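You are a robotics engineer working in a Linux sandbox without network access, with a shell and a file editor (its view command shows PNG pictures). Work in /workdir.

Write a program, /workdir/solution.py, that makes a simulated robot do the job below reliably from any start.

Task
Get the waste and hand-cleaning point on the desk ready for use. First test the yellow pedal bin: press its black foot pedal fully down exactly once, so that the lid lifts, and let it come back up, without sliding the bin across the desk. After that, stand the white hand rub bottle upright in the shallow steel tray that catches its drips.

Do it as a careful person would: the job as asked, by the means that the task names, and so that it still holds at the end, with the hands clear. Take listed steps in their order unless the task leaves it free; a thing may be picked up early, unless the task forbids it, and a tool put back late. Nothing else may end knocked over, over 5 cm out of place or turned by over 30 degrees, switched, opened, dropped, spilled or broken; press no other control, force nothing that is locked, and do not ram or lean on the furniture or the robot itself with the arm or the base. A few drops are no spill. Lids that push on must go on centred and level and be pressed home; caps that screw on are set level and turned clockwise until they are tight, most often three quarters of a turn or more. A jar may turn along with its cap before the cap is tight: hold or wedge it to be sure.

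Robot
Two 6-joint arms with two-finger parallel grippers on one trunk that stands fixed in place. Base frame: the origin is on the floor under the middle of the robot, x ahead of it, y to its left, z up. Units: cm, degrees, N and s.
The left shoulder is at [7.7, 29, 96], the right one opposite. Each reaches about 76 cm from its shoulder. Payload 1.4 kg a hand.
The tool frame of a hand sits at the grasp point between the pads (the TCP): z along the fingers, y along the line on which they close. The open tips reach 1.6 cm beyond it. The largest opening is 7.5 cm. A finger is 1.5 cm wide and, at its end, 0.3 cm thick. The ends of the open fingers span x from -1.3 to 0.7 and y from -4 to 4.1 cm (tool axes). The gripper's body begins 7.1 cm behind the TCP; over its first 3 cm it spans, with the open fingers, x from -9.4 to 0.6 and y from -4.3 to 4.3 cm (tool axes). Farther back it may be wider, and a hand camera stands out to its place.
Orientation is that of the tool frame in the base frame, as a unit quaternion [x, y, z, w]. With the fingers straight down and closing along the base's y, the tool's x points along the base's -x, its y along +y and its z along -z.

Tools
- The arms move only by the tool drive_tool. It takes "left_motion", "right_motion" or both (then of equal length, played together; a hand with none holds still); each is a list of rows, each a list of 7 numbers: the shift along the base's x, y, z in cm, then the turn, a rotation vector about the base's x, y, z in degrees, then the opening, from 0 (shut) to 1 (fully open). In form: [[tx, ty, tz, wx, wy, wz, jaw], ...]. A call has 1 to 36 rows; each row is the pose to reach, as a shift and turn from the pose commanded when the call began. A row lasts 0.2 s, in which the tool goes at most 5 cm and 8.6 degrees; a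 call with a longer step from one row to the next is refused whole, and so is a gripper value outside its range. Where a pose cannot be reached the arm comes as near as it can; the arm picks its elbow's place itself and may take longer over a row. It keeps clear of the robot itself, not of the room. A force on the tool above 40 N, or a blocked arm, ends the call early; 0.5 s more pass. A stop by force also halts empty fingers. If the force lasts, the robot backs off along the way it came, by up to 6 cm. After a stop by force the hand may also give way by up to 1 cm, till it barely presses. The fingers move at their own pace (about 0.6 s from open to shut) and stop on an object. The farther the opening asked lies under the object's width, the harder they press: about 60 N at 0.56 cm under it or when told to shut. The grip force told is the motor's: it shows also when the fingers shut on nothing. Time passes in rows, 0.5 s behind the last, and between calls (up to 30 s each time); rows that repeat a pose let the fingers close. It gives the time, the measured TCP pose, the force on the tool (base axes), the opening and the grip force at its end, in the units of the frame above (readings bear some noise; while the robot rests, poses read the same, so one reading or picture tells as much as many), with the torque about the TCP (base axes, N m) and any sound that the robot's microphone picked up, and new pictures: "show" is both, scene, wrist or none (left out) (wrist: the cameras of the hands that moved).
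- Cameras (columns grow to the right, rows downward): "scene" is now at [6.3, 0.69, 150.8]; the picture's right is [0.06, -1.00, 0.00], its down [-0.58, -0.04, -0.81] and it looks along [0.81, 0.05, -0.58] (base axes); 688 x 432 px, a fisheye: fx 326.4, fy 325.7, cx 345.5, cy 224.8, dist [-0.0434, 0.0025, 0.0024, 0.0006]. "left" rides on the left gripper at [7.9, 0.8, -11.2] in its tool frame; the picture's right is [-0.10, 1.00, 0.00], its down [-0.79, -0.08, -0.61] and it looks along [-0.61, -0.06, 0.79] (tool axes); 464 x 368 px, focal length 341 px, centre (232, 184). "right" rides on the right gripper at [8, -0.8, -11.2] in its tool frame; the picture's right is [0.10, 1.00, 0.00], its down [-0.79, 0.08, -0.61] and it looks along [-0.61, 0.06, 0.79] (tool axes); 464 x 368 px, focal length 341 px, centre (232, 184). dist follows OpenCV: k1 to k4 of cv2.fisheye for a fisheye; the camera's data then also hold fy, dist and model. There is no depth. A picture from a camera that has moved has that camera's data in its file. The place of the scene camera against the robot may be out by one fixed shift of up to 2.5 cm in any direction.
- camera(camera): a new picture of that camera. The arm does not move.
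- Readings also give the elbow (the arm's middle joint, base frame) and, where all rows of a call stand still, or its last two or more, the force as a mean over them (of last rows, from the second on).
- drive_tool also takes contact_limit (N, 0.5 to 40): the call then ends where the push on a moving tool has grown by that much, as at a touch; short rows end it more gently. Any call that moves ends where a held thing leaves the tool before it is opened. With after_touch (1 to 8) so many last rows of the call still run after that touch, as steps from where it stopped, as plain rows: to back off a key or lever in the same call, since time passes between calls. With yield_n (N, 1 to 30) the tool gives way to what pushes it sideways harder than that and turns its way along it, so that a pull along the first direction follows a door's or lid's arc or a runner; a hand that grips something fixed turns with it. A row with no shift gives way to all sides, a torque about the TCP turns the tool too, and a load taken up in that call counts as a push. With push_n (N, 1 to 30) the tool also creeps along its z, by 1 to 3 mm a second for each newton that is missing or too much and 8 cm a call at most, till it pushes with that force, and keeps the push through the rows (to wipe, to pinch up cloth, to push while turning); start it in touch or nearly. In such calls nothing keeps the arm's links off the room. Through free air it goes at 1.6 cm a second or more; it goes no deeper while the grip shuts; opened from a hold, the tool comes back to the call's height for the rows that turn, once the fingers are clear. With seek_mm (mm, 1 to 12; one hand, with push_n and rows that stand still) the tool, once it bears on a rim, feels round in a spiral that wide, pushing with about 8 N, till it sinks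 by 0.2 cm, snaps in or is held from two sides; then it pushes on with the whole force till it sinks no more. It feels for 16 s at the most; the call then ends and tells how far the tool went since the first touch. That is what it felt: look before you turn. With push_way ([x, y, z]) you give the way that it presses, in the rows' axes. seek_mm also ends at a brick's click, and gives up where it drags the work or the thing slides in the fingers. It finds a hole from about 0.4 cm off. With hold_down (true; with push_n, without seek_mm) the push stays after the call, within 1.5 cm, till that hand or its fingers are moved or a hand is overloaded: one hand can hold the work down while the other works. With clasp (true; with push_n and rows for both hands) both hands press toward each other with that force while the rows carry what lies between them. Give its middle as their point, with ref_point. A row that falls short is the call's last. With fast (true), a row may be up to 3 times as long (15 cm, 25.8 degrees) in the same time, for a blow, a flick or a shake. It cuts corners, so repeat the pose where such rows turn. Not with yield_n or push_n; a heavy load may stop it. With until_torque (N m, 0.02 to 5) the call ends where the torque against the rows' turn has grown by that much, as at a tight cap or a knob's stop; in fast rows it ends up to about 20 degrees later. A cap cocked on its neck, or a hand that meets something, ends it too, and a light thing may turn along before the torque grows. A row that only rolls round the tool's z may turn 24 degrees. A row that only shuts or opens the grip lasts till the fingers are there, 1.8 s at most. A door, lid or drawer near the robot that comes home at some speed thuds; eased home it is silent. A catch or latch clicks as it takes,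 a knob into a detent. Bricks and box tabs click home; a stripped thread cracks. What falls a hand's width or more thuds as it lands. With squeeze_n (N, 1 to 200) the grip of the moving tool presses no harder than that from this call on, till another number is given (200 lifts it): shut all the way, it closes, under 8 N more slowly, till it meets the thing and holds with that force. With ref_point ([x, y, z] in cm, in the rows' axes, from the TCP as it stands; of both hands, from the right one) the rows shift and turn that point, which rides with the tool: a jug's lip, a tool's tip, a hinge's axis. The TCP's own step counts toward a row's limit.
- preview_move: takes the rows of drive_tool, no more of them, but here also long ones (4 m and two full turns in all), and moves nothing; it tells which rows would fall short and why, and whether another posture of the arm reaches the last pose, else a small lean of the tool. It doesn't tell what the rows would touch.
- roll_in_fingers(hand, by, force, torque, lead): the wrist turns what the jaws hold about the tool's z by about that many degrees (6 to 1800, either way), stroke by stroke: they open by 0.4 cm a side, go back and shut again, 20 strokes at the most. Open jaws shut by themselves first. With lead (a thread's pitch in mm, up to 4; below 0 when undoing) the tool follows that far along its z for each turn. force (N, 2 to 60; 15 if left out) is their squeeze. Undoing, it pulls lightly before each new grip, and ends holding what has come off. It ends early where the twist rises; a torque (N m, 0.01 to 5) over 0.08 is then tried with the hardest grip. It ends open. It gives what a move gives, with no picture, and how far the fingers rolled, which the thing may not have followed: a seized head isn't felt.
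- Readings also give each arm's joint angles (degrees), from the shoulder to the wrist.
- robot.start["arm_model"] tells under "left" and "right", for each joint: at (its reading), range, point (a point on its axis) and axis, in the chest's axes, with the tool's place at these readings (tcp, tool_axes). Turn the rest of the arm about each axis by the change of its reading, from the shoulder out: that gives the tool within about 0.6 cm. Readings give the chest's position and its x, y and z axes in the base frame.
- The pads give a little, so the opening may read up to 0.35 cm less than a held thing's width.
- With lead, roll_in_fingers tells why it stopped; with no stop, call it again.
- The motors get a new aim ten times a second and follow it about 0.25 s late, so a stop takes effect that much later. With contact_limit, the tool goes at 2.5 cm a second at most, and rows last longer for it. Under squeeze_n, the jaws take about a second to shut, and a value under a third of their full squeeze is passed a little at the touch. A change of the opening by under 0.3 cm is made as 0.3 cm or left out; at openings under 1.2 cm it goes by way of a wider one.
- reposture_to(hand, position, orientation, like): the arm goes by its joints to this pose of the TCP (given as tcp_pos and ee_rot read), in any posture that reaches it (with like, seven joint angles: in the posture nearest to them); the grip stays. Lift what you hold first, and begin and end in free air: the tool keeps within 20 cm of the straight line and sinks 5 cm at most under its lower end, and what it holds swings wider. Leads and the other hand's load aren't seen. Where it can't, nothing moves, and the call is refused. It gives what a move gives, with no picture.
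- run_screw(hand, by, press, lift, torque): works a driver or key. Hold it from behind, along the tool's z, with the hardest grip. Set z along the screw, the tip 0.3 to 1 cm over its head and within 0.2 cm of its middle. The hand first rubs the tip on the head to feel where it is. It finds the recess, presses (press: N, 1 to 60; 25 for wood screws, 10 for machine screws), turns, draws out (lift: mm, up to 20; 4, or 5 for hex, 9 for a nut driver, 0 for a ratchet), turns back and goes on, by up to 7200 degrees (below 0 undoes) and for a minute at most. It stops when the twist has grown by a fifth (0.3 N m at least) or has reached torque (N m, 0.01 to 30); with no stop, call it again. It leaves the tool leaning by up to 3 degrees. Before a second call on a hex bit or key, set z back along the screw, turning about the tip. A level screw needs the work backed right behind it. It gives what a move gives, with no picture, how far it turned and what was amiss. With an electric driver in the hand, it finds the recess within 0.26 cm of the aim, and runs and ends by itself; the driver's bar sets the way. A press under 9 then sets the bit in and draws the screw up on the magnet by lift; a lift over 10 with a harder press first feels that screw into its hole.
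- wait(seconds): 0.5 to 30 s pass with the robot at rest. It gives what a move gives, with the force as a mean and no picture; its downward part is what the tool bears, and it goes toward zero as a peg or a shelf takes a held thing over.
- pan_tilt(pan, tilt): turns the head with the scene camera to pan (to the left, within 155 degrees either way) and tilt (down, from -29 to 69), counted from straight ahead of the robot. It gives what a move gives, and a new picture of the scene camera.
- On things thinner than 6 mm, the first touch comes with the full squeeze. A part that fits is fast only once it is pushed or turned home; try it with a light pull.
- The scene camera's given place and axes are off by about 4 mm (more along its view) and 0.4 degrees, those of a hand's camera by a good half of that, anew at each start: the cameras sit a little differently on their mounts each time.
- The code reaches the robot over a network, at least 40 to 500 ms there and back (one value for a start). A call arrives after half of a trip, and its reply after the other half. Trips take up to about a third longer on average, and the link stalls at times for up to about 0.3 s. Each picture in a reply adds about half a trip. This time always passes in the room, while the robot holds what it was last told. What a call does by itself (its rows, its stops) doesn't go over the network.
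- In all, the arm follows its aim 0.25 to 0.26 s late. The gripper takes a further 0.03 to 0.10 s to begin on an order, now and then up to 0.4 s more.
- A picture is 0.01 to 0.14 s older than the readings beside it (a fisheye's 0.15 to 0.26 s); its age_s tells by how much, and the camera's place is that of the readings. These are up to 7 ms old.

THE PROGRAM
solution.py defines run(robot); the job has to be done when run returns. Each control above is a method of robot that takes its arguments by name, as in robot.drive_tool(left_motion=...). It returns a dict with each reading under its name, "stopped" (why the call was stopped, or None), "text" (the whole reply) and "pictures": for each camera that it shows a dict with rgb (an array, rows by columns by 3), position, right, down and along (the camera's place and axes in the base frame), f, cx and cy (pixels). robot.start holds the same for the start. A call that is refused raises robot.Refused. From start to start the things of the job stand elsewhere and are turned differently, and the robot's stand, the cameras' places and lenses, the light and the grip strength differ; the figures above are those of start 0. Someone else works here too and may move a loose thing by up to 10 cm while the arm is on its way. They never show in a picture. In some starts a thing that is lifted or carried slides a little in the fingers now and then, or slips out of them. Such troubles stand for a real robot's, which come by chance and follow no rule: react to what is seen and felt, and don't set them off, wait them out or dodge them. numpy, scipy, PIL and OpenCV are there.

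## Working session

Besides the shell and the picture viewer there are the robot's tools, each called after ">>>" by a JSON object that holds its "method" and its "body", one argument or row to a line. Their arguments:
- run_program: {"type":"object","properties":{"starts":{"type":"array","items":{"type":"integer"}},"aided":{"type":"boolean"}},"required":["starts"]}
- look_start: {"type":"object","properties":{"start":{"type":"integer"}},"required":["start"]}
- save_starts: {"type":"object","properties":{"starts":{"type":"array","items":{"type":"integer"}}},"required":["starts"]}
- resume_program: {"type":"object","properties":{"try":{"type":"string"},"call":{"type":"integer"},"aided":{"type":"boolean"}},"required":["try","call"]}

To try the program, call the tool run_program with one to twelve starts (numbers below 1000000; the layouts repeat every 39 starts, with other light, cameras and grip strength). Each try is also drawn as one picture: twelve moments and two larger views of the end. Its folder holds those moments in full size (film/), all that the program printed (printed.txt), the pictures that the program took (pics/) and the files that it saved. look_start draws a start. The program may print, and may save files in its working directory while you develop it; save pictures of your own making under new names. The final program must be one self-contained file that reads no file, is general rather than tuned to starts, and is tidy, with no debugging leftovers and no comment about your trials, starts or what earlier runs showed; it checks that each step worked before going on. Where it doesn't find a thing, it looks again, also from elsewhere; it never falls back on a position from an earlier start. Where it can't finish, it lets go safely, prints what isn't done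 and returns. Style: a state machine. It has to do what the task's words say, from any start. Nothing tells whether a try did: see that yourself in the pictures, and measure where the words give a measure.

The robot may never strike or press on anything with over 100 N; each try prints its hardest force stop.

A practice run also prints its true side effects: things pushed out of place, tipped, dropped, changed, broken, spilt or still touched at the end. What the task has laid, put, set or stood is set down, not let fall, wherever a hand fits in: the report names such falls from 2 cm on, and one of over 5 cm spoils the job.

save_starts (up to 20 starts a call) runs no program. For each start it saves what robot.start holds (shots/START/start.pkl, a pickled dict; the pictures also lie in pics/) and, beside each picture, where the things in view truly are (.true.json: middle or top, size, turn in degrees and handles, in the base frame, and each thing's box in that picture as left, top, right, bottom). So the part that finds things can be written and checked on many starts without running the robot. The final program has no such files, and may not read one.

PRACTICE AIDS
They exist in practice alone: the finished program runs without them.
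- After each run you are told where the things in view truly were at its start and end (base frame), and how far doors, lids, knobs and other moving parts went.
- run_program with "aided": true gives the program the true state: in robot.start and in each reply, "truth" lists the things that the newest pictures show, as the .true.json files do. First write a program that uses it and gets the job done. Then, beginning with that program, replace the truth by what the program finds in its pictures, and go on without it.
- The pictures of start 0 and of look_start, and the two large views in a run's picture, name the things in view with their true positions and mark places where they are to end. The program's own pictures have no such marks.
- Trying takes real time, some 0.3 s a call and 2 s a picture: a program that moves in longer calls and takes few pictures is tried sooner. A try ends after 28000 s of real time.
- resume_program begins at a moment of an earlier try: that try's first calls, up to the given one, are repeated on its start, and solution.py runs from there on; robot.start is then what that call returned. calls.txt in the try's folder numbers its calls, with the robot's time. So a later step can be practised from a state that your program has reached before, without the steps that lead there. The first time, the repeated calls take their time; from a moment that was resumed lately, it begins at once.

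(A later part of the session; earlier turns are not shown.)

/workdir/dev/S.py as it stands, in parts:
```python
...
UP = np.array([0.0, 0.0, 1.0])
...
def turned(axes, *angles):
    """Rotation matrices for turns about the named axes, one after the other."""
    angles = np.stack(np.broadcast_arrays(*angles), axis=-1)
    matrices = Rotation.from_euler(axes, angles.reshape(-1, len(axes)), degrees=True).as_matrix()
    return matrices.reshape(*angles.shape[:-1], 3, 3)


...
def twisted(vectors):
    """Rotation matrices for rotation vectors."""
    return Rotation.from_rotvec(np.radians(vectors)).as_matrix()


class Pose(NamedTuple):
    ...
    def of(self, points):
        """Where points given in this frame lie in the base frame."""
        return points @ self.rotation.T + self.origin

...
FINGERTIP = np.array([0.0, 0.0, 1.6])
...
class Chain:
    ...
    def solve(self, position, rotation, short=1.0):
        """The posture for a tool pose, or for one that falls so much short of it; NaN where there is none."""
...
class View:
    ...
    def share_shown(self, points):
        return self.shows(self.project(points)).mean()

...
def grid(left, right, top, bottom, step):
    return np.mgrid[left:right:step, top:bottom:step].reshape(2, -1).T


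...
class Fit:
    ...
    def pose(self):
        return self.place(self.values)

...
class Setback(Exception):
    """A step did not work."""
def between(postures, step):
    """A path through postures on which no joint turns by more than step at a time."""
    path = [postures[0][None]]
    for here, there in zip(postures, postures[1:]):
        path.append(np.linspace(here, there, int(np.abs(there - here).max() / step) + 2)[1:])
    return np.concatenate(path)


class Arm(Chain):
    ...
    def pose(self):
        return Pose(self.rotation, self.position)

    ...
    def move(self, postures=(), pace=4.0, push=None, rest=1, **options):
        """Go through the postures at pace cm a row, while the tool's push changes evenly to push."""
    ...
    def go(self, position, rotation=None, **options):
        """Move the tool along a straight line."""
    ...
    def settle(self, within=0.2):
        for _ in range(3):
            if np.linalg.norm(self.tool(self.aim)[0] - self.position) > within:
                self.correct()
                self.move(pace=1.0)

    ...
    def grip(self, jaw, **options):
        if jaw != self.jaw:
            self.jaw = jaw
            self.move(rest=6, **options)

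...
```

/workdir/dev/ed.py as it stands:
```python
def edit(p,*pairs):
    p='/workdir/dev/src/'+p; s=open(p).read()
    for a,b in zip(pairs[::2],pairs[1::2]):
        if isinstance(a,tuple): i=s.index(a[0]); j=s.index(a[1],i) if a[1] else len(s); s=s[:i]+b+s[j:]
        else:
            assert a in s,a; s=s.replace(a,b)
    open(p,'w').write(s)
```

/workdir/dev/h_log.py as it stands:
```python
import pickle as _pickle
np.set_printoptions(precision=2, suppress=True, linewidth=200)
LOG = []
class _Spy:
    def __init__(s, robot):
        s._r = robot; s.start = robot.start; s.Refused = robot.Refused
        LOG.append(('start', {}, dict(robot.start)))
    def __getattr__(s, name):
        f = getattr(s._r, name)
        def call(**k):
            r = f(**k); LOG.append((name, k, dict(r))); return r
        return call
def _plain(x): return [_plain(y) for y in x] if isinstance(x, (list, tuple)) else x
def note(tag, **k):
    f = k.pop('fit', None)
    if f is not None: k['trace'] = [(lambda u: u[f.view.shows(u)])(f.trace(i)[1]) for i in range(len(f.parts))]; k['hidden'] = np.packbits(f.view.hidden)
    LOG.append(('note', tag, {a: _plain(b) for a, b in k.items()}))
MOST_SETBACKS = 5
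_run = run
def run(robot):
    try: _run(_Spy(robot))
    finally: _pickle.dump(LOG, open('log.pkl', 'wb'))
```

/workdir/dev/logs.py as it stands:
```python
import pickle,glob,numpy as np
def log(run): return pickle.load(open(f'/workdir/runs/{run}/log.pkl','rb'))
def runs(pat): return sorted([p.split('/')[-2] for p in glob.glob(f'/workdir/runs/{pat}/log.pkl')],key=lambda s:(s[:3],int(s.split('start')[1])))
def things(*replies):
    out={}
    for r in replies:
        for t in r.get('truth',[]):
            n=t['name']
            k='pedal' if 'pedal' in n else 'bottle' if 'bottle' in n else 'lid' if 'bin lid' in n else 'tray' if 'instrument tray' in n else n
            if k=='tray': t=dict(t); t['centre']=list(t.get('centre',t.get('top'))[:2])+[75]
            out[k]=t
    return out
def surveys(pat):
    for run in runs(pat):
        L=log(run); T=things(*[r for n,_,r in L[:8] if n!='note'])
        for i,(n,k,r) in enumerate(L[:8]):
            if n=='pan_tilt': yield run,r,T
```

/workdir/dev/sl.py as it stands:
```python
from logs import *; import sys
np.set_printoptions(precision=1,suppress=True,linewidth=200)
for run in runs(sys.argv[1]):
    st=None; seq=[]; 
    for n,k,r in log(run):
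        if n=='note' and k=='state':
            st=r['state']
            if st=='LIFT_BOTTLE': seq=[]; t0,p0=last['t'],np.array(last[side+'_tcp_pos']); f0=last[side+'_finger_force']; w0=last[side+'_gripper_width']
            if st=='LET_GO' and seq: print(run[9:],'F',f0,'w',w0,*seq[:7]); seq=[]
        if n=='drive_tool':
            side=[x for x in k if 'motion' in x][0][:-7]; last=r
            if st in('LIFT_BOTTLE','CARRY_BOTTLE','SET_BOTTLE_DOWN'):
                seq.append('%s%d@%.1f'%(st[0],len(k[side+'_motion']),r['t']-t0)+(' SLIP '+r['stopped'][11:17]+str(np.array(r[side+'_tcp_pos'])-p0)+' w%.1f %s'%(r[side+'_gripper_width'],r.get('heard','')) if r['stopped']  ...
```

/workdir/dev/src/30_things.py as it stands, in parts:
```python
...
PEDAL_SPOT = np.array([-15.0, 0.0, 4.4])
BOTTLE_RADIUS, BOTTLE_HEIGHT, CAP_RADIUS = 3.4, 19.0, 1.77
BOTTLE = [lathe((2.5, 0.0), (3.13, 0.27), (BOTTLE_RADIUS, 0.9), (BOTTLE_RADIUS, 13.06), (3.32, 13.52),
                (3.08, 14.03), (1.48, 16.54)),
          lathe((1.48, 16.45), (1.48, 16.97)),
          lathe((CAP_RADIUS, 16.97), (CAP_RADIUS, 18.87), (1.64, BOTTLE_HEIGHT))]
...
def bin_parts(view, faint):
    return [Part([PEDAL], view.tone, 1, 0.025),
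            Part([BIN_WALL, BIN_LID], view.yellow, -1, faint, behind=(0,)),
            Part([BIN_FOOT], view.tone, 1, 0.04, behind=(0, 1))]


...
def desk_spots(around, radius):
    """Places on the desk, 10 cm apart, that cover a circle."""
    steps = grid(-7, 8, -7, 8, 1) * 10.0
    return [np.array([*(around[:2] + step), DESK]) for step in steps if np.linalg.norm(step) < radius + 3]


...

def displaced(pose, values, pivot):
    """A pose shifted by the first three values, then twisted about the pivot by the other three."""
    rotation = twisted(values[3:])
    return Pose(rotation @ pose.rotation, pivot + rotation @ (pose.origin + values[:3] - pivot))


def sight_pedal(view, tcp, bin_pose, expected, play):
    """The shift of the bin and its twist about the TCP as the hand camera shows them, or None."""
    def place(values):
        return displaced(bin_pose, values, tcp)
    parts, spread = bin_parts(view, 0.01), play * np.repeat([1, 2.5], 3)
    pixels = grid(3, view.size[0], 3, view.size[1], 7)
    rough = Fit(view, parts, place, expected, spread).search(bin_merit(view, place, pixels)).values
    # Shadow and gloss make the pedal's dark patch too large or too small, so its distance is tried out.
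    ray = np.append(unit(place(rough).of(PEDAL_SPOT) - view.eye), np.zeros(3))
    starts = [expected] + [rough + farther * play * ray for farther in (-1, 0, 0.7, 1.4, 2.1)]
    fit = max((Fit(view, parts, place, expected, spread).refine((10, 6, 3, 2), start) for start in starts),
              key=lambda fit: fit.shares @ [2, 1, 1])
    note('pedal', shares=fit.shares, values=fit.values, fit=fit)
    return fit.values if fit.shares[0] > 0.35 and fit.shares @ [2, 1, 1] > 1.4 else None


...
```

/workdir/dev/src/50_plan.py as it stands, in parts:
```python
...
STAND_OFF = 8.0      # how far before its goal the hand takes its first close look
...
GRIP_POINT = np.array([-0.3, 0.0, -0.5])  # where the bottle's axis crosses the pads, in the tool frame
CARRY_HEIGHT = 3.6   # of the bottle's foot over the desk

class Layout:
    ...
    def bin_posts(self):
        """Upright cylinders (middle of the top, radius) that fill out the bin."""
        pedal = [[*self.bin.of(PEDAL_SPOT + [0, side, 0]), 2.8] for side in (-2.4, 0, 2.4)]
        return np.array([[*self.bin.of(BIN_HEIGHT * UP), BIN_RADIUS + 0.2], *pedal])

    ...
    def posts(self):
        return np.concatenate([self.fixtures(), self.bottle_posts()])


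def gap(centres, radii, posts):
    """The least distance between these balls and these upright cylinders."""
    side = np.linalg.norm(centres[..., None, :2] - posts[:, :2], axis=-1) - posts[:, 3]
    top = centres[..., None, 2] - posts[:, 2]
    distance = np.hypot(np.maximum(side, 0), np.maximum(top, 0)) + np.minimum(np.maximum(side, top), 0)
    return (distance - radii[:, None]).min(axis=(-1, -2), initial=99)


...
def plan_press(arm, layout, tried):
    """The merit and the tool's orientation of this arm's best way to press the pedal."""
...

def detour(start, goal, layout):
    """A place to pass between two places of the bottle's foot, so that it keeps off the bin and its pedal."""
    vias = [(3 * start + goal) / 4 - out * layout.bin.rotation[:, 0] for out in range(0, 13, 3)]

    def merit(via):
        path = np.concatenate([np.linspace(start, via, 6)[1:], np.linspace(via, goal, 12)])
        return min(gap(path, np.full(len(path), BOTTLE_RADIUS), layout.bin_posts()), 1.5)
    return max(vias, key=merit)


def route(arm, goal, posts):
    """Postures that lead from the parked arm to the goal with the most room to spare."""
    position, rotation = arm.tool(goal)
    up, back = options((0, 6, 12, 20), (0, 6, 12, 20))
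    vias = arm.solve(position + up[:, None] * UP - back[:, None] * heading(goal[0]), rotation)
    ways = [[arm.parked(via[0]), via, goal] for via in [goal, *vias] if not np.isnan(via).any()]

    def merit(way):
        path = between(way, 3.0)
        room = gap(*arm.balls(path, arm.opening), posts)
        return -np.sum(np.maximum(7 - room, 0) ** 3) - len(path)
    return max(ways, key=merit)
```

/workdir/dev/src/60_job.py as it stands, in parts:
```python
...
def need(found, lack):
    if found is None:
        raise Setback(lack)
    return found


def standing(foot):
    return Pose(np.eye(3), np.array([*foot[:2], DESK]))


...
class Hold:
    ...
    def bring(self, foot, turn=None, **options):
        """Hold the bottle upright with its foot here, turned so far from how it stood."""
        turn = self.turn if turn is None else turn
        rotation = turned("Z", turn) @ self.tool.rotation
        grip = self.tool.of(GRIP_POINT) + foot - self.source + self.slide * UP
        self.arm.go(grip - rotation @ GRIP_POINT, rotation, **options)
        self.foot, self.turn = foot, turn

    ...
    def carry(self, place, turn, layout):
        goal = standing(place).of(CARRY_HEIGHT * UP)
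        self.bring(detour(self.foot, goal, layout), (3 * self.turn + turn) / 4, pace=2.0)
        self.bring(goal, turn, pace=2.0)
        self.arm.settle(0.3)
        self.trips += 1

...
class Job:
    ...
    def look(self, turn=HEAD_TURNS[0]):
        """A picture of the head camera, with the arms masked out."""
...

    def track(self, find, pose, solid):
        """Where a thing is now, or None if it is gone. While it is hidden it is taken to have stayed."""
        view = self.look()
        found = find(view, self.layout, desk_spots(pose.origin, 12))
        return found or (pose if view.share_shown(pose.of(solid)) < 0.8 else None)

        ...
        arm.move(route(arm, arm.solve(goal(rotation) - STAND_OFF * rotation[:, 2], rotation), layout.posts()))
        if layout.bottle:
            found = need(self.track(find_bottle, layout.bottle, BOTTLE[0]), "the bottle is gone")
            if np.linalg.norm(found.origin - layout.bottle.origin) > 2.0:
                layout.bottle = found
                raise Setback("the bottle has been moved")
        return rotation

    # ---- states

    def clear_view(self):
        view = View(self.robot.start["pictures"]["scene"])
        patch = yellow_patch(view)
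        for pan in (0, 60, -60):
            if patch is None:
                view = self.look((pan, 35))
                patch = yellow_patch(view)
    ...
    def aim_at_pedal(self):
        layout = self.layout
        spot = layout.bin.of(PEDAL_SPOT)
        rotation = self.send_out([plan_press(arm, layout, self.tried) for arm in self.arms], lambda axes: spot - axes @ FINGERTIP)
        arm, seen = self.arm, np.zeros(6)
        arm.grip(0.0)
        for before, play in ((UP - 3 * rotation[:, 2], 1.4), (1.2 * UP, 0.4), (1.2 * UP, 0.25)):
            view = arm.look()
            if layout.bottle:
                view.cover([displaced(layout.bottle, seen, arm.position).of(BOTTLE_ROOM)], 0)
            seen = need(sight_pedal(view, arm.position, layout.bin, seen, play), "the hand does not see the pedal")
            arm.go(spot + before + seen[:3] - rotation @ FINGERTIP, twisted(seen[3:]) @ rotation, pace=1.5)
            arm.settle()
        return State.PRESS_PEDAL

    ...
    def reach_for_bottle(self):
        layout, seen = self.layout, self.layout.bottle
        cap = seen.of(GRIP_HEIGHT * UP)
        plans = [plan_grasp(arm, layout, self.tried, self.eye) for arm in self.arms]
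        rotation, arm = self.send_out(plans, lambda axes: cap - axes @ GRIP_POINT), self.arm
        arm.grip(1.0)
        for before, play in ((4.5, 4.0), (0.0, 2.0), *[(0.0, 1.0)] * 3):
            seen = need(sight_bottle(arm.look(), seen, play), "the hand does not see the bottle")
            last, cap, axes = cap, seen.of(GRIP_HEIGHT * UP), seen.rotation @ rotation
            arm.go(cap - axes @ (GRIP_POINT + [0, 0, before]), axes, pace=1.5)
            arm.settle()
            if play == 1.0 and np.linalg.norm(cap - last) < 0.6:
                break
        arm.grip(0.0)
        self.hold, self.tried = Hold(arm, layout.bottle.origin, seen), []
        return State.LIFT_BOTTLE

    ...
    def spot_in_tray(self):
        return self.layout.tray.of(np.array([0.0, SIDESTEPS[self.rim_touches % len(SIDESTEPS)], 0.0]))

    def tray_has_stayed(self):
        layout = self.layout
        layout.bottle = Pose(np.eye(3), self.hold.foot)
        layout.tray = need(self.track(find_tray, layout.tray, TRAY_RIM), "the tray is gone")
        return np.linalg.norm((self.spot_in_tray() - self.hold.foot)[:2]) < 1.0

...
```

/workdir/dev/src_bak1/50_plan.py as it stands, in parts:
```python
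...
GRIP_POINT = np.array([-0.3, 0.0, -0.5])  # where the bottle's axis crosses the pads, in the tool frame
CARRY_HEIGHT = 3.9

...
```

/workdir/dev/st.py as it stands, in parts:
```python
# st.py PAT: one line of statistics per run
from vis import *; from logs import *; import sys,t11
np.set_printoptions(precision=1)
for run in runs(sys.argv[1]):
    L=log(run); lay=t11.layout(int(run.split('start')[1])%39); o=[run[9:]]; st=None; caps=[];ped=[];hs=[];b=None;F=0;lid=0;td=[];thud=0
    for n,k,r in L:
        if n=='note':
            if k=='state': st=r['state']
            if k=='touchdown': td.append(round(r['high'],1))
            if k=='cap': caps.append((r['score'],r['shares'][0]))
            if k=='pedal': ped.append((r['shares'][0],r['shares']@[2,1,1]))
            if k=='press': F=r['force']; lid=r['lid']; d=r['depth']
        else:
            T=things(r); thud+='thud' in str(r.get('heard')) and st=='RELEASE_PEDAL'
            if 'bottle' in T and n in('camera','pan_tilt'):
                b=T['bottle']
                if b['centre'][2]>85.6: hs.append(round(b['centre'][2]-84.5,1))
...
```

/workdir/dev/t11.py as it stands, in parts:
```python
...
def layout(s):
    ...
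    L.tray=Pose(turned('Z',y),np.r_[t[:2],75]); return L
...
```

>>> {"method": "run_program", "body": {
  "starts": [92,108,109,110,111,112,113,114,115,116,117,118]
}}

```text
start 92: the program ran to its end; ended at 213 s after 113 calls; force stops 0; side effects: counter rub tipped; counter rub on the floor; counter rub was dropped, not set down; picture: runs/017_start92/film.png
truly, at the start (base frame, cm): soiled waste bin pedal middle [74.2, -13.1, 78.9], turned to -0.0 degrees (shut 0.0, open 6.0); hand rub bottle middle [64.0, 0.3, 84.5], turned 86.0 degrees; instrument tray top [72.7, 17.7, 75.3], turned 22.0 degrees
truly, at the end (base frame, cm): soiled waste bin pedal middle [74.4, -13.5, 78.9], turned to -0.0 degrees (shut 0.0, open 6.0); hand rub bottle middle [23.4, -16.0, 3.4], turned -24.0 degrees; instrument tray top [72.7, 17.7, 75.3], turned 22.0 degrees
truly, parts that move: soiled waste bin pedal turns from 0 (shut) to 6 (open) degrees: -0 at the start, -0 to 6.5 on the way, -0 at the end; soiled waste bin lid turns from 0 (shut) to 94 (open) degrees: -0 at the start, -0 to 32.5 on the way, -0 at the end
CARRY_BOTTLE: the left arm stopped: stopped in row 4 (left hand): the held thing left the tool; the commanded pose is now the measured one
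CARRY_BOTTLE: the left arm stopped: stopped in row 4 (left hand): the held thing left the tool; the commanded pose is now the measured one
SURVEY: the bottle is not to be seen
SURVEY: the bottle is not to be seen
SURVEY: the bottle is not to be seen
SURVEY: the bottle is not to be seen
Not done: the bottle was not seen standing in the tray.

start 108: the program ran to its end; ended at 132 s after 68 calls; force stops 0; side effects: none; picture: runs/017_start108/film.png
truly, at the start (base frame, cm): soiled waste bin pedal middle [54.7, -15.5, 78.9], turned to -0.0 degrees (shut 0.0, open 6.0); hand rub bottle middle [53.7, 4.8, 84.5], turned 108.0 degrees; instrument tray top [67.9, 11.5, 75.3], turned 81.0 degrees; instrument tray middle [67.9, 11.5, 75.9], turned 81.0 degrees
truly, at the end (base frame, cm): soiled waste bin pedal middle [54.7, -15.5, 78.9], turned to -0.0 degrees (shut 0.0, open 6.0); hand rub bottle middle [67.9, 11.9, 84.9], turned 120.0 degrees
truly, parts that move: soiled waste bin pedal turns from 0 (shut) to 6 (open) degrees: -0 at the start, -0 to 6.5 on the way, -0 at the end; soiled waste bin lid turns from 0 (shut) to 94 (open) degrees: -0 at the start, -0 to 17.1 on the way, -0 at the end; desk phone zero key slides from 0 (shut) to 2 (open) mm: -0 at the start, -0 to -0 on the way, -0 at the end; desk phone nine key slides from 0 (shut) to 2 (open) mm: -0 at the start, -0 to -0 on the way, -0 at the end

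start 109: the program ran to its end; ended at 141 s after 74 calls; force stops 0; side effects: none; picture: runs/017_start109/film.png
truly, at the start (base frame, cm): soiled waste bin pedal middle [64.3, -17.5, 78.9], turned to -0.0 degrees (shut 0.0, open 6.0); hand rub bottle middle [75.7, 0.7, 84.5], turned 154.0 degrees; instrument tray middle [64.5, 25.9, 75.9], turned -45.0 degrees
truly, at the end (base frame, cm): soiled waste bin pedal middle [64.3, -17.5, 78.9], turned to -0.0 degrees (shut 0.0, open 6.0); hand rub bottle middle [64.3, 25.1, 84.9], turned 140.0 degrees
truly, parts that move: soiled waste bin pedal turns from 0 (shut) to 6 (open) degrees: -0 at the start, -0 to 6.5 on the way, -0 at the end; soiled waste bin lid turns from 0 (shut) to 94 (open) degrees: -0 at the start, -0 to 20.5 on the way, -0 at the end

start 110: the program ran to its end; ended at 164 s after 82 calls; force stops 0; side effects: none; picture: runs/017_start110/film.png
truly, at the start (base frame, cm): soiled waste bin pedal middle [65.5, -6.8, 78.9], turned to -0.0 degrees (shut 0.0, open 6.0); hand rub bottle middle [64.0, 17.2, 84.5], turned 76.0 degrees; instrument tray top [65.2, 38.8, 75.3], turned -147.0 degrees
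truly, at the end (base frame, cm): soiled waste bin pedal middle [65.5, -6.8, 78.9], turned to -0.0 degrees (shut 0.0, open 6.0); hand rub bottle middle [64.4, 37.4, 84.9], turned 90.0 degrees
truly, parts that move: soiled waste bin pedal turns from 0 (shut) to 6 (open) degrees: -0 at the start, -0 to 6.5 on the way, -0 at the end; soiled waste bin lid turns from 0 (shut) to 94 (open) degrees: -0 at the start, -0 to 24.3 on the way, -0 at the end; desk phone zero key slides from 0 (shut) to 2 (open) mm: -0 at the start, -0 to -0 on the way, -0 at the end; desk phone nine key slides from 0 (shut) to 2 (open) mm: -0 at the start, -0 to -0 on the way, -0 at the end; cove light switch turns from -9 (shut) to 9 (open) degrees: 9 at the start, 9 to 9 on the way, 9 at the end; wall spot switch turns from -9 (shut) to 9 (open) degrees: 9 at the start, 9 to 9 on the way, 9 at the end

start 111: the program ran to its end; ended at 123 s after 70 calls; force stops 0; side effects: none; picture: runs/017_start111/film.png
truly, at the start (base frame, cm): soiled waste bin pedal middle [33.9, -64.0, 78.9], turned to -0.0 degrees (shut 0.0, open 6.0); hand rub bottle middle [33.9, -54.0, 84.5], turned 59.0 degrees; instrument tray top [59.7, -34.7, 75.3], turned 78.0 degrees; soiled waste bin middle [44.0, -75.1, 92.2], turned -138.0 degrees; soiled waste bin lid middle [43.9, -75.0, 111.3], turned to -0.0 degrees (shut 0.0, open 94.0); treatment plan sheet middle [11.9, -87.4, 75.0], its own corners [[-6.3, -86.4, 75.0], [5.0, -104.2, 75.1], [30.1, -88.3, 75.1], [18.9, -70.6, 75.0]], 100% lying open
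truly, at the end (base frame, cm): soiled waste bin pedal middle [33.9, -64.0, 78.9], turned to -0.0 degrees (shut 0.0, open 6.0); hand rub bottle middle [59.4, -35.2, 84.9], turned 101.0 degrees; instrument tray top [59.7, -34.7, 75.3], turned 78.0 degrees; treatment plan sheet middle [11.9, -87.4, 75.0], its own corners [[-6.3, -86.4, 75.0], [5.0, -104.2, 75.1], [30.1, -88.3, 75.1], [18.9, -70.6, 75.0]], 100% lying open
truly, parts that move: soiled waste bin pedal turns from 0 (shut) to 6 (open) degrees: -0 at the start, -0 to 6.5 on the way, -0 at the end; soiled waste bin lid turns from 0 (shut) to 94 (open) degrees: -0 at the start, -0 to 41.7 on the way, -0 at the end

start 112: the program ran to its end; ended at 127 s after 74 calls; force stops 0; side effects: none; picture: runs/017_start112/film.png
truly, at the start (base frame, cm): soiled waste bin pedal middle [56.1, -23.3, 78.9], turned to -0.0 degrees (shut 0.0, open 6.0); hand rub bottle middle [61.7, -1.2, 84.5], turned 128.0 degrees; instrument tray top [67.3, 15.6, 75.3], turned 154.0 degrees; instrument tray middle [67.3, 15.6, 75.9], turned 154.0 degrees
truly, at the end (base frame, cm): soiled waste bin pedal middle [56.1, -23.3, 78.9], turned to -0.0 degrees (shut 0.0, open 6.0); hand rub bottle middle [67.2, 15.4, 84.9], turned 142.0 degrees
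truly, parts that move: soiled waste bin pedal turns from 0 (shut) to 6 (open) degrees: -0 at the start, -0 to 6.5 on the way, -0 at the end; soiled waste bin lid turns from 0 (shut) to 94 (open) degrees: -0 at the start, -0 to 35.9 on the way, -0 at the end; desk phone nine key slides from 0 (shut) to 2 (open) mm: -0 at the start, -0 to -0 on the way, -0 at the end

start 113: the program ran to its end; ended at 147 s after 72 calls; force stops 0; side effects: none; picture: runs/017_start113/film.png
truly, at the start (base frame, cm): soiled waste bin pedal middle [57.2, -16.1, 78.9], turned to -0.0 degrees (shut 0.0, open 6.0); hand rub bottle middle [66.4, 2.6, 84.5], turned 57.0 degrees; instrument tray top [56.1, 21.0, 75.3], turned -88.0 degrees; instrument tray middle [56.1, 21.0, 75.9], turned -88.0 degrees
truly, at the end (base frame, cm): soiled waste bin pedal middle [57.2, -16.1, 78.9], turned to -0.0 degrees (shut 0.0, open 6.0); hand rub bottle middle [56.5, 21.3, 84.9], turned 70.0 degrees; instrument tray top [56.1, 21.0, 75.3], turned -88.0 degrees
truly, parts that move: soiled waste bin pedal turns from 0 (shut) to 6 (open) degrees: -0 at the start, -0 to 6.5 on the way, -0 at the end; soiled waste bin lid turns from 0 (shut) to 94 (open) degrees: -0 at the start, -0 to 18.6 on the way, -0 at the end; desk phone nine key slides from 0 (shut) to 2 (open) mm: -0 at the start, -0 to -0 on the way, -0 at the end

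start 114: the program ran to its end; ended at 263 s after 124 calls; force stops 0; side effects: none; picture: runs/017_start114/film.png
truly, at the start (base frame, cm): soiled waste bin pedal middle [58.0, -9.0, 78.9], turned to -0.0 degrees (shut 0.0, open 6.0); hand rub bottle middle [52.7, 15.1, 84.5], turned 174.0 degrees; instrument tray top [69.2, 14.2, 75.3], turned 1.0 degrees; instrument tray middle [69.2, 14.2, 75.9], turned 1.0 degrees
truly, at the end (base frame, cm): soiled waste bin pedal middle [58.0, -9.0, 78.9], turned to -0.0 degrees (shut 0.0, open 6.0); hand rub bottle middle [69.5, 14.4, 84.9], turned -172.0 degrees; instrument tray top [69.2, 14.2, 75.3], turned 1.0 degrees
truly, parts that move: soiled waste bin pedal turns from 0 (shut) to 6 (open) degrees: -0 at the start, -0 to 6.5 on the way, -0 at the end; soiled waste bin lid turns from 0 (shut) to 94 (open) degrees: -0 at the start, -0 to 32.6 on the way, -0 at the end; desk phone zero key slides from 0 (shut) to 2 (open) mm: -0 at the start, -0 to -0 on the way, -0 at the end; desk phone nine key slides from 0 (shut) to 2 (open) mm: -0 at the start, -0 to -0 on the way, -0 at the end
LIFT_BOTTLE: the left arm stopped: stopped in row 5 (left hand): the held thing left the tool; the commanded pose is now the measured one
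REACH_FOR_BOTTLE: the bottle is gone
LIFT_BOTTLE: the left arm stopped: stopped in row 5 (left hand): the held thing left the tool; the commanded pose is now the measured one
REACH_FOR_BOTTLE: the bottle is gone

start 115: the program ran to its end; ended at 151 s after 74 calls; force stops 0; side effects: none; picture: runs/017_start115/film.png
truly, at the start (base frame, cm): soiled waste bin pedal middle [70.2, -24.9, 78.9], turned to -0.0 degrees (shut 0.0, open 6.0); hand rub bottle middle [53.8, -3.0, 84.5], turned 79.0 degrees; instrument tray top [69.2, -0.4, 75.3], turned 88.0 degrees; instrument tray middle [69.2, -0.4, 75.9], turned 88.0 degrees
truly, at the end (base frame, cm): soiled waste bin pedal middle [70.2, -24.9, 78.9], turned to -0.0 degrees (shut 0.0, open 6.0); hand rub bottle middle [69.2, 0.4, 84.9], turned 85.0 degrees; instrument tray top [69.2, -0.4, 75.3], turned 88.0 degrees
truly, parts that move: soiled waste bin pedal turns from 0 (shut) to 6 (open) degrees: -0 at the start, -0 to 6.5 on the way, -0 at the end; soiled waste bin lid turns from 0 (shut) to 94 (open) degrees: -0 at the start, -0 to 26.3 on the way, -0 at the end

start 116: the program ran to its end; ended at 130 s after 75 calls; force stops 0; side effects: none; picture: runs/017_start116/film.png
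truly, at the start (base frame, cm): soiled waste bin pedal middle [50.7, -24.2, 78.9], turned to -0.0 degrees (shut 0.0, open 6.0); hand rub bottle middle [59.5, -5.7, 84.5], turned -38.0 degrees; instrument tray middle [53.4, 20.0, 75.9], turned -108.0 degrees
truly, at the end (base frame, cm): soiled waste bin pedal middle [50.7, -24.2, 78.9], turned to -0.0 degrees (shut 0.0, open 6.0); hand rub bottle middle [53.4, 20.3, 84.9], turned -16.0 degrees
truly, parts that move: soiled waste bin pedal turns from 0 (shut) to 6 (open) degrees: -0 at the start, -0 to 6.5 on the way, -0 at the end; soiled waste bin lid turns from 0 (shut) to 94 (open) degrees: -0 at the start, -0 to 35.3 on the way, -0 at the end

start 117: the program ran to its end; ended at 146 s after 78 calls; force stops 0; side effects: none; picture: runs/017_start117/film.png
truly, at the start (base frame, cm): soiled waste bin pedal middle [73.6, -9.7, 78.9], turned to -0.0 degrees (shut 0.0, open 6.0); hand rub bottle middle [66.0, 3.2, 84.5], turned 83.0 degrees; instrument tray top [69.9, 28.9, 75.3], turned 12.0 degrees
truly, at the end (base frame, cm): soiled waste bin pedal middle [73.6, -9.7, 78.9], turned to -0.0 degrees (shut 0.0, open 6.0); hand rub bottle middle [70.4, 29.5, 84.9], turned 105.0 degrees; instrument tray top [69.9, 28.9, 75.3], turned 12.0 degrees
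truly, parts that move: soiled waste bin pedal turns from 0 (shut) to 6 (open) degrees: -0 at the start, -0 to 6.5 on the way, -0 at the end; soiled waste bin lid turns from 0 (shut) to 94 (open) degrees: -0 at the start, -0 to 26.6 on the way, -0 at the end

start 118: the program ran to its end; ended at 132 s after 70 calls; force stops 0; side effects: none; picture: runs/017_start118/film.png
truly, at the start (base frame, cm): soiled waste bin pedal middle [63.7, -17.8, 78.9], turned to -0.0 degrees (shut 0.0, open 6.0); hand rub bottle middle [59.2, 4.9, 84.5], turned 99.0 degrees; instrument tray top [53.6, 19.1, 75.3], turned 174.0 degrees; instrument tray middle [53.6, 19.1, 75.9], turned 174.0 degrees
truly, at the end (base frame, cm): soiled waste bin pedal middle [63.7, -17.8, 78.9], turned to -0.0 degrees (shut 0.0, open 6.0); hand rub bottle middle [53.5, 19.0, 84.9], turned 113.0 degrees
truly, parts that move: soiled waste bin pedal turns from 0 (shut) to 6 (open) degrees: -0 at the start, -0 to 6.5 on the way, -0 at the end; soiled waste bin lid turns from 0 (shut) to 94 (open) degrees: -0 at the start, -0 to 23.1 on the way, -0 at the end; desk phone zero key slides from 0 (shut) to 2 (open) mm: -0 at the start, -0 to -0 on the way, -0 at the end; desk phone nine key slides from 0 (shut) to 2 (open) mm: -0 at the start, -0 to -0 on the way, -0 at the end
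```

```bash
cd /workdir/dev && python3 tl.py 017_start92 LIFT SURVEY | cut -c1-110; python3 sl.py '017*' | grep SLIP; python3 st.py '017*' | cut -d' ' -f1-16
```

```text
== 017_start92
LIFT_BOTTLE
  101.4 [64.7  0.2 91.2] p35.9 [ 3 -1 -4] 3.25 
  103.1 [64.4  0.2 93.1] p36.6 [-11   5  -8] 3.25 
  104.3 [64.7  0.1 94.7] p35.5 [-1  1 -7] 3.25 
    left
      cap 0.51 [0.9] [ 0.  -0.1 -0.   0.4 -0.6]
      slide 0.02
CARRY_BOTTLE
  106.3 [68.4  4.2 98.2] p29.1 [ 0 -1 -1] 0.0 stopped in row 4 (left hand): the held thing left the tool; the 
PUT_BOTTLE_BACK
LET_GO
WITHDRAW
  108.2 [ 62.2   7.2 101.8] p29.2 [ 6 -2  2] 0.0 
  113.3 [ 17.6  52.4 100.6] p79.1 [-2 -4 -4] 0.0 
LIFT_BOTTLE
  145.1 [66.7  4.  91. ] p36.6 [-6  2 -4] 3.25 
  146.8 [66.6  4.  94.1] p36.7 [-8  3 -6] 3.25 
    left
      cap 0.59 [1.] [-0.  -0.  -0.   0.5  0.2]
      slide 0.02
CARRY_BOTTLE
  149.4 [69.3  6.9 97.2] p31.3 [-1  1  1] 0.0 stopped in row 4 (left hand): the held thing left the tool; the 
PUT_BOTTLE_BACK
LET_GO
WITHDRAW
  151.3 [ 63.4  10.  101.2] p31.1 [ 6 -2  1] 0.0  thud, thud
  156.2 [ 18.   52.9 101.2] p78.1 [-1 -3 -2] 0.0 
92 F 54.1 w 3.25 L10@3.0 L5@4.7 L3@5.9 C4@7.9 SLIP row 4 [3.7 4.1 7.5] w0.0 
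92 F 54.1 w 3.25 L10@3.0 L5@4.7 C4@7.3 SLIP row 4 [2.6 2.7 6.4] w0.0 
114 F 52.0 w 3.29 L10@3.4 L5@5.5 SLIP row 5 [ 1.6 -0.6  8. ] w0.0 
114 F 51.8 w 3.29 L10@3.5 L5@5.1 SLIP row 5 [ 1.4 -0.3  8.3] w0.0 
92 ped 0.68 2.8 F20 lid68 d3.3 thud cap 0.51 0.83 h td err 
108 ped 0.59 3.1 F20 lid67 d2.5 thud cap 0.59 0.89 h td 0.1 err 
109 ped 0.60 3.1 F20 lid67 d2.5 thud cap 0.55 0.87 h td -0.3 err 
110 ped 0.60 3.0 F20 lid67 d3.1 thud cap 0.44 0.87 h td 0.0 0.0 err
111 ped 0.37 2.6 F20 lid67 d3.0 thud cap 0.51 0.87 h td -0.2 err 
112 ped 0.62 3.2 F20 lid67 d2.9 thud cap 0.50 0.83 h td -0.0 err 
113 ped 0.56 2.9 F20 lid67 d2.7 thud cap 0.56 0.90 h td -0.2 err 
114 ped 0.59 3.0 F20 lid67 d3.5 thud cap 0.49 0.81 h td 0.1 err 
115 ped 0.88 3.2 F20 lid67 d3.5 thud cap 0.41 0.81 h td 0.2 err 
116 ped 0.62 2.9 F20 lid68 d3.2 thud cap 0.46 0.82 h td -0.2 err 
117 ped 0.85 2.8 F17 lid68 d3.7 thud cap 0.53 0.83 h td -0.0 err 
118 ped 0.59 3.1 F23 lid68 d3.0 thud cap 0.46 0.90 h td 0.0 err 
```

View /workdir/runs/017_start92/film.png

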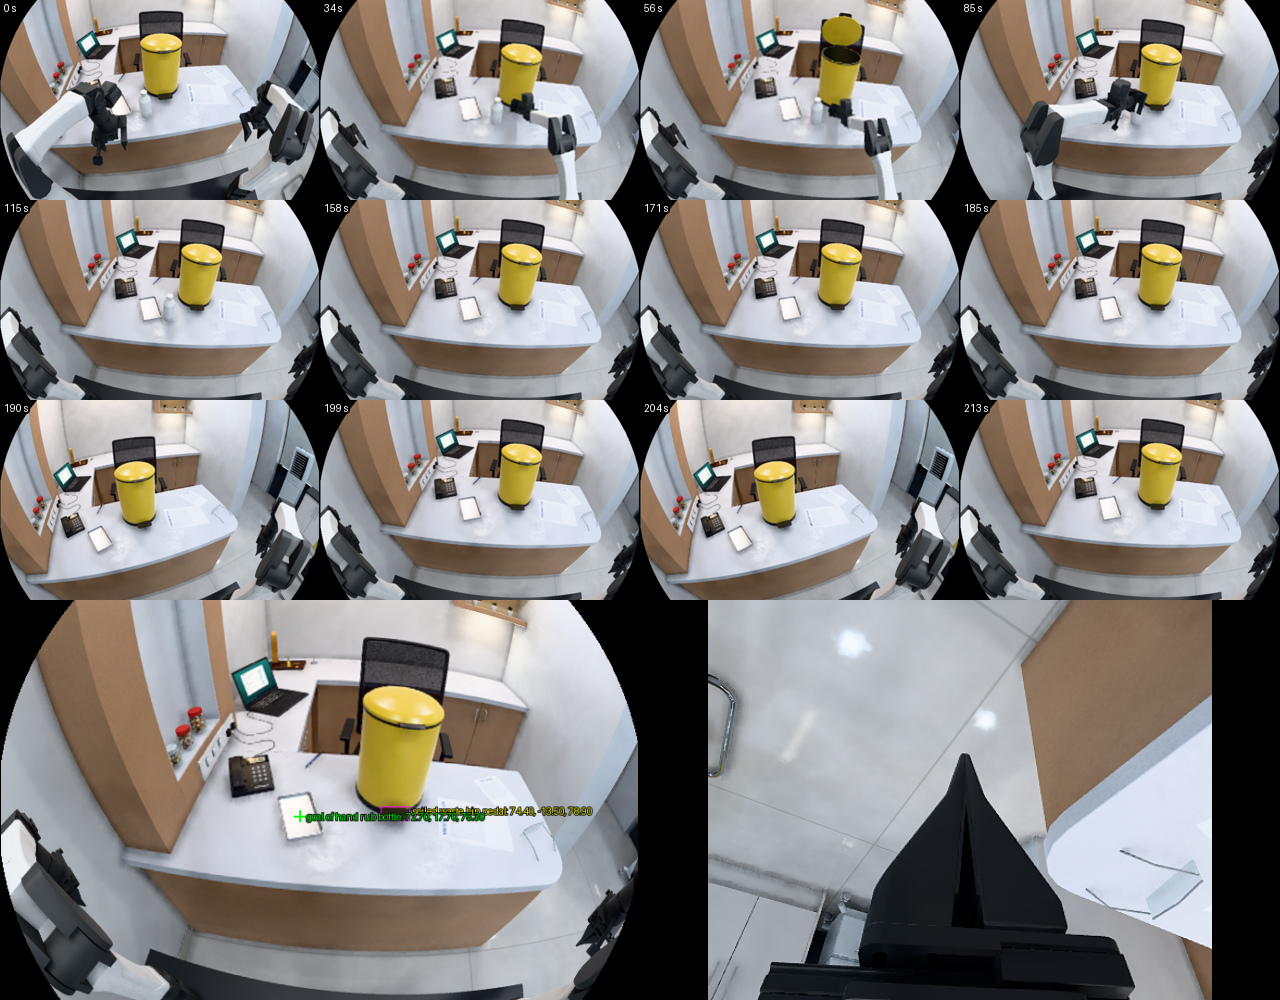

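```bash
cd /workdir/dev && python3 - <<'E'
from logs import *
np.set_printoptions(precision=1,suppress=True,linewidth=200)
st=None
for n,k,r in log('017_start110'):
    if n=='note' and k=='state': st=r['state']
    if n=='note' and k=='survey': print([v[1] for v in r.values()])
    if n=='note' and k=='scan' and st in('CARRY_BOTTLE','SET_BOTTLE_DOWN'): print(st,*[(round(s,2),p[1][:2],round(np.degrees(np.arctan2(p[0][1,0],p[0][0,0])))) for s,p in sorted(r['fits'],key=lambda f:-f[0])[:3]])
E
python3 show.py 017_start111 pedal 3 1 0 3
```

```text
[array([80.6, -5.5, 75. ]), array([63.9, 17.7, 75. ]), array([65.4, 39.5, 75. ])]
[array([80.6, -5.4, 75. ]), array([63.9, 17.7, 75. ]), array([65.4, 39.5, 75. ])]
CARRY_BOTTLE (np.float64(0.38), array([65.9, 39.8]), 32) (np.float64(0.29), array([64.2, 38.7]), 32) (np.float64(0.29), array([65.9, 39.8]), 32)
SET_BOTTLE_DOWN (np.float64(0.35), array([64.2, 38.7]), 32) (np.float64(0.34), array([65.8, 39.7]), 32) (np.float64(0.34), array([64.2, 38.7]), 32)
CARRY_BOTTLE (np.float64(0.39), array([64.2, 38.7]), 32) (np.float64(0.3), array([64.2, 38.7]), 32) (np.float64(0.28), array([65.8, 39.7]), 32)
SET_BOTTLE_DOWN (np.float64(0.44), array([64.2, 38.7]), 32) (np.float64(0.34), array([64.2, 38.7]), 32) (np.float64(0.24), array([64.1, 38.8]), 27)
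[array([80.6, -5.4, 75. ]), array([64.9, 38. , 75. ]), array([64.2, 38.7, 75. ])]
017_start111 [0.41 0.92 0.87] [ 2.12  1.98  1.24 -4.59 -0.87 -4.41]
017_start111 [0.37 0.97 0.84] [ 2.64  1.97  1.38 -4.39 -0.73 -6.38]
017_start111 [0.53 0.97 0.82] [ 2.82  1.92  1.41 -4.15 -0.57 -7.68]
```

View /workdir/view/z.png

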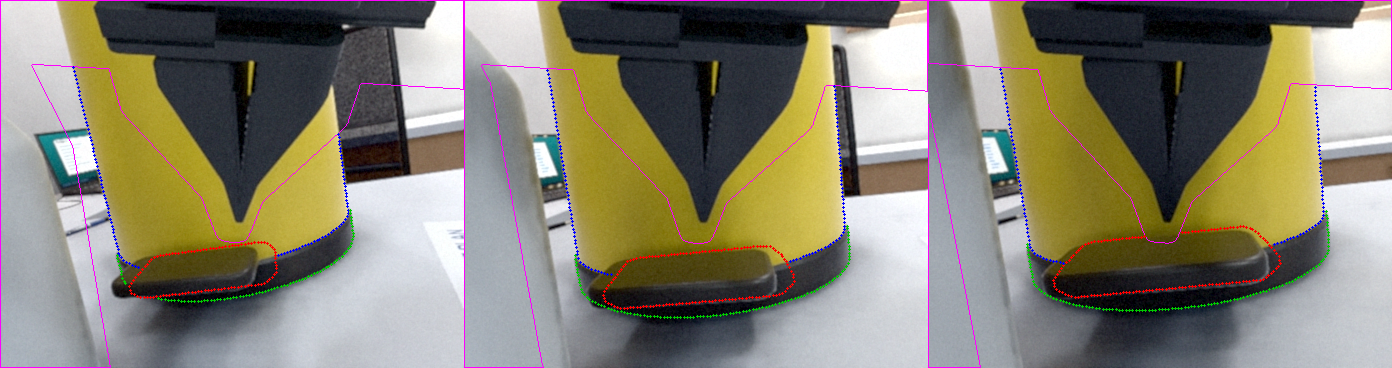

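```bash
cd /workdir/dev && python3 - <<'E'
from logs import *
np.set_printoptions(precision=1,suppress=True,linewidth=200)
for n,k,r in log('017_start114'):
    if n=='note' and k=='survey': print([v[1] for v in r.values()])
from ed import edit
edit('30_things.py',('def displaced','    pixels = grid(3, view.size[0]'),'''def displaced(pose, values, pivot):
    """A pose shifted by the first three values, twisted about the pivot by the next three and spun by the last."""
    rotation = twisted(values[3:6])
    return Pose(rotation @ pose.rotation @ turned("Z", values[6]), pivot + rotation @ (pose.origin + values[:3] - pivot))


def sight_pedal(view, tcp, bin_pose, expected, play):
    """The values by which the hand camera shows the bin displaced about the TCP, or None."""
    def place(values):
        return displaced(bin_pose, values, tcp)
    parts, spread = bin_parts(view, 0.01), play * np.array([1, 1, 1, 2.5, 2.5, 2.5, 3.5])
''','- view.eye), np.zeros(3))\n    starts','- view.eye), np.zeros(4))\n    starts')
edit('50_plan.py',('def detour','def route'),'''def detour(start, goal, layout):
    """The places, if any, that the bottle's foot has to pass to keep off the bin and its pedal."""
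    ways = [[]] + [[(3 * start + goal) / 4 - out * layout.bin.rotation[:, 0]] for out in (3, 6, 9, 12)]

    def merit(way):
        path = between([start, *way, goal], 1.0)[2:]
        return min(gap(path, np.full(len(path), BOTTLE_RADIUS), layout.bin_posts()), 1.0)
    return max(ways, key=merit)


''','CARRY_HEIGHT = 3.6','CARRY_HEIGHT = 3.9')
edit('60_job.py','arm, seen = self.arm, np.zeros(6)','arm, seen = self.arm, np.zeros(7)',
'''            arm.go(spot + before + seen[:3] - rotation @ FINGERTIP, twisted(seen[3:]) @ rotation, pace=1.5)
''','''            spot = layout.bin.of(turned("Z", seen[6]) @ PEDAL_SPOT) + seen[:3]
            arm.go(spot + before - rotation @ FINGERTIP, twisted(seen[3:6]) @ rotation, pace=1.5)
''',
('        goal = standing(place)','        self.arm.settle(0.3)'),'''        """Take the bottle over a place in one sweep, with no halt over the tray's rim."""
        goal = standing(place).of(CARRY_HEIGHT * UP)
        for via in detour(self.foot, goal, layout):
            self.bring(via, pace=2.0)
        self.bring(goal, turn, pace=4.5)
''',
('    def track(self','    # ---- states'),'''    def track(self, find, pose, points):
        """Where a thing is now, or None if it is gone. While it is partly hidden it may be taken to have stayed."""
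        view = self.look()
        found = find(view, self.layout, desk_spots(pose.origin, 12))
        return found or (pose if view.share_shown(pose.of(points)) < 0.95 else None)

    def send_out(self, plans, target, tool_point):
        """Bring the arm with the best plan out, until this point of its tool stands off the target."""
        (merit, rotation), arm = max(zip(plans, self.arms), key=lambda pair: pair[0][0])
        if merit == -np.inf:
            raise Setback("neither hand has a free way there")
        self.arm = arm
        self.tried.append(rotation)
        goal = arm.solve(target - rotation @ (tool_point + [0, 0, STAND_OFF]), rotation)
        arm.move(route(arm, goal, self.layout.posts()))
        return arm, rotation

''',
('        rotation = self.send_out([plan_press','        arm.grip(0.0)'),'''        arm, rotation = self.send_out([plan_press(arm, layout, self.tried) for arm in self.arms], spot, FINGERTIP)
        if layout.bottle:
            last, layout.bottle = layout.bottle, need(self.track(find_bottle, layout.bottle, np.concatenate(BOTTLE)), "the bottle is gone")
            if np.linalg.norm(layout.bottle.origin - last.origin) > 2.0:
                raise Setback("the bottle has been moved")
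        seen = np.zeros(7)
''','        rotation, arm = self.send_out(plans, lambda axes: cap - axes @ GRIP_POINT), self.arm\n','        arm, rotation = self.send_out(plans, cap, GRIP_POINT)\n',
'return np.linalg.norm((self.spot_in_tray() - self.hold.foot)[:2]) < 1.0','return np.all(np.abs((self.spot_in_tray() - self.hold.foot) @ layout.tray.rotation)[:2] < [2.5, 0.8])')
E
sed -i 's/np.zeros(6)/np.zeros(7)/; s/(N\[.values.\]-old)\[:3\]\]/(N["values"]-old)[[0,1,2,6]]]/' t12.py; python3 build.py h_log.py; OMP_NUM_THREADS=1 python3 t12.py '01[567]*'
```

```text
[array([71.9, -9.4, 75. ]), array([51.4, 14.5, 75. ]), array([68. , 13.7, 75. ])]
[array([71.8, -9.6, 75. ]), array([51.4, 14.5, 75. ]), array([68.1, 13.7, 75. ])]
[array([71.8, -9.6, 75. ]), array([51.4, 14.5, 75. ]), array([68.1, 13.7, 75. ])]
[array([71.8, -9.6, 75. ]), array([51.4, 14.5, 75. ]), array([68.1, 13.7, 75. ])]
[array([71.8, -9.6, 75. ]), array([51. , 14.6, 75. ]), array([68.1, 13.7, 75. ])]
[array([71.8, -9.6, 75. ]), array([51. , 14.6, 75. ]), array([68.1, 13.7, 75. ])]
[array([71.8, -9.6, 75. ]), array([68.6, 13.8, 75. ]), array([68.1, 13.7, 75. ])]
5  70 0.87/3.7 [-0.7  0.6 -0.3  1.3] 0.80/3.6 [ 0.  -0.   0.1  0.1] 0.57/3.0 [-0.  -0.   0.   0.1]
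5  72 0.90/3.7 [-1.   0.1  0.6  2.4] 0.89/3.7 [ 0.  -0.1  0.1  0.1] 0.86/3.5 [ 0.1 -0.1  0.   0.1]
5  87 0.92/3.5 [ 0.9 -0.9  0.   0. ] 0.68/3.1 [ 0.   0.1  0.  -0.2] 0.57/2.8 [-0.   0.   0.   0.1]
5  88 0.88/3.6 [ 0.9 -0.4  0.2 -1.2] 0.81/3.3 [ 0.2 -0.  -0.1 -0.1] 0.81/3.4 [ 0.   0.2  0.  -0. ]
5  89 0.63/2.9 [-2.3  1.6  0.3 -1.2] 0.66/3.3 [ 1.1 -0.3 -0.2 -0. ] 0.56/3.0 [ 0.1 -0.1 -0.  -0. ]
5  90 0.91/3.7 [-1.  -0.  -0.3  0.1] 0.81/3.6 [0. 0. 0. 0.] 0.60/3.0 [ 0.  -0.   0.   0.1]
5  91 0.92/3.7 [ 0.4 -1.1 -0.8  0.8] 0.89/3.6 [-0.  -0.1  0.1 -0. ] 0.66/3.2 [ 0.   0.1  0.  -0. ]
5  92 0.93/3.5 [-0.6  1.   1.2  0.8] 0.95/3.6 [-0.4  1.1  1.1  0.9]
5  93 0.90/3.7 [-1.  -0.4  0.   0.2] 0.68/3.2 [ 0.  -0.1  0.   0. ] 0.57/3.0 [ 0.   0.  -0.   0.1]
5  94 0.95/3.8 [-0.8  1.2  1.4 -1.4] 0.79/3.4 [-0.1  0.1  0.1 -0.1] 0.60/3.0 [ 0.2 -0.2 -0.   0.1]
5  95 0.85/3.6 [-0.1  0.   0.9 -0.3] 0.64/3.2 [-0.   0.1  0.  -0.2] 0.56/3.0 [ 0.1 -0.2 -0.   0.1]
5  96 0.90/3.7 [-1.2  0.7  0.4  0.4] 0.73/3.3 [-0.   0.   0.1 -0. ] 0.56/2.9 [ 0.  -0.1 -0.   0.1]
6  92 0.89/3.4 [-0.5  1.1  1.2  0.7] 0.86/2.8 [-0.2 -0.1  0.3 -0.1] 0.82/3.1 [ 0.1 -0.  -0.2 -0.4]
6  97 0.93/3.8 [-0.2  0.1  0.5 -2.2] 0.80/3.6 [ 0.   0.2  0.1 -0.2] 0.58/3.2 [ 0.  -0.1 -0.   0.1]
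6  98 0.92/3.8 [ 0.8  0.3 -0.6  1.6] 0.80/3.6 [ 0.1 -0.2  0.1  0.3] 0.61/3.1 [ 0.  -0.1  0.   0.1]
6  99 0.90/3.6 [-0.5  0.1 -0.2 -0.2] 0.64/3.1 [ 0.   0.1  0.  -0. ] 0.57/2.9 [ 0.1  0.   0.  -0. ]
6 100 0.88/3.7 [0.6 0.7 0.8 0.5] 0.84/3.6 [ 0.  -0.2  0.1 -0. ] 0.62/3.1 [ 0.1 -0.1 -0.   0.1]
6 101 0.86/3.7 [-0.2  0.2 -0.1 -1.4] 0.56/3.1 [-0.   0.2  0.1 -0.2] 0.57/3.1 [ 0.1  0.1 -0.  -0. ]
6 102 0.93/3.8 [ 0.3 -0.4 -0.6  0.4] 0.71/3.3 [-0.  -0.1  0.   0.1] 0.61/3.0 [ 0.1 -0.   0.   0. ]
6 103 0.88/3.7 [-0.9  0.7  1.   1.2] 0.83/3.6 [ 0.   0.3 -0.  -0.2] 0.57/3.1 [0.  0.  0.1 0. ]
6 104 0.94/3.9 [-0.   1.1  1.1 -0.9] 0.79/3.5 [-0.1  0.2  0.1 -0.2] 0.57/3.1 [ 0.1 -0.1  0.   0. ]
6 105 0.90/3.8 [ 0.2  0.1  2.  -0.1] 0.82/3.5 [-0.1  0.1  0.1 -0.1] 0.59/3.0 [ 0.1 -0.2  0.1  0.1]
6 106 0.93/3.7 [-0.5 -0.3  1.2 -0.3] 0.91/3.8 [ 0.   0.2 -0.  -0.1] 0.79/3.6 [-0.1  0.   0.   0.1]
6 107 0.92/3.8 [-1.3  1.   0.7 -0.5] 0.88/3.6 [ 0.   0.1  0.  -0.1] 0.62/3.1 [ 0.  0. -0.  0.]
7  92 0.90/3.5 [-0.3  1.3  1.1  0.6] 0.86/2.8 [-0.4 -0.2  0.3 -0.1] 0.68/2.8 [ 0.1 -0.2 -0.1  0.7]
7 108 0.92/3.8 [ 0.5  1.   0.  -0.2] 0.85/3.7 [ 0.   0.1  0.  -0. ] 0.59/3.1 [ 0.1 -0.2 -0.   0.1]
7 109 0.87/3.5 [-2.4  0.  -0.6  1.8] 0.84/3.7 [ 0.1 -0.2  0.   0.2] 0.60/3.1 [-0.  -0.1  0.   0.1]
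7 110 0.79/3.4 [-0.4 -0.1  0.7  0.5] 0.62/3.1 [ 0.  -0.1  0.   0.1] 0.59/3.0 [ 0.1 -0.1  0.   0.3]
7 111 0.93/3.7 [ 1.6  0.7  1.3 -8.6] 0.57/3.0 [ 0.  -0.1  0.1  0. ] 0.62/3.1 [ 0.  -0.1 -0.   0. ]
7 112 0.93/3.9 [-0.6  0.8  0.4 -1.5] 0.89/3.8 [ 0.   0.1  0.  -0.2] 0.62/3.2 [-0.   0.1 -0.  -0. ]
7 113 0.91/3.8 [-1.9  0.1  0.   0.6] 0.65/3.2 [ 0.1 -0.1  0.  -0. ] 0.57/3.0 [ 0.  -0.  -0.   0.1]
7 114 0.92/3.8 [0.6 1.3 1.9 0.2] 0.82/3.6 [-0.1  0.1  0.1 -0.1] 0.58/3.0 [ 0.1 -0.3  0.   0.1]
7 115 0.94/3.3 [-2.6 -0.5  1.8  0.4] 0.92/3.2 [ 0.1 -0.2 -0.   0.4] 0.90/3.4 [0.2 0.1 0.  0.3]
7 116 0.91/3.7 [-0.2  0.7 -0.1 -0.6] 0.89/3.5 [ 0.  0. -0. -0.] 0.62/2.9 [ 0.  -0.1  0.   0. ]
7 117 0.81/2.7 [-0.5  0.7  2.2 -2.5] 0.88/3.5 [-0.3 -0.1  0.1  0.8] 0.84/3.5 [-0.   0.  -0.   0.1]
7 118 0.91/3.8 [ 0.4  0.5  0.1 -0.4] 0.80/3.6 [-0.   0.2  0.  -0.1] 0.60/3.1 [ 0.1 -0.2  0.   0.1]
```

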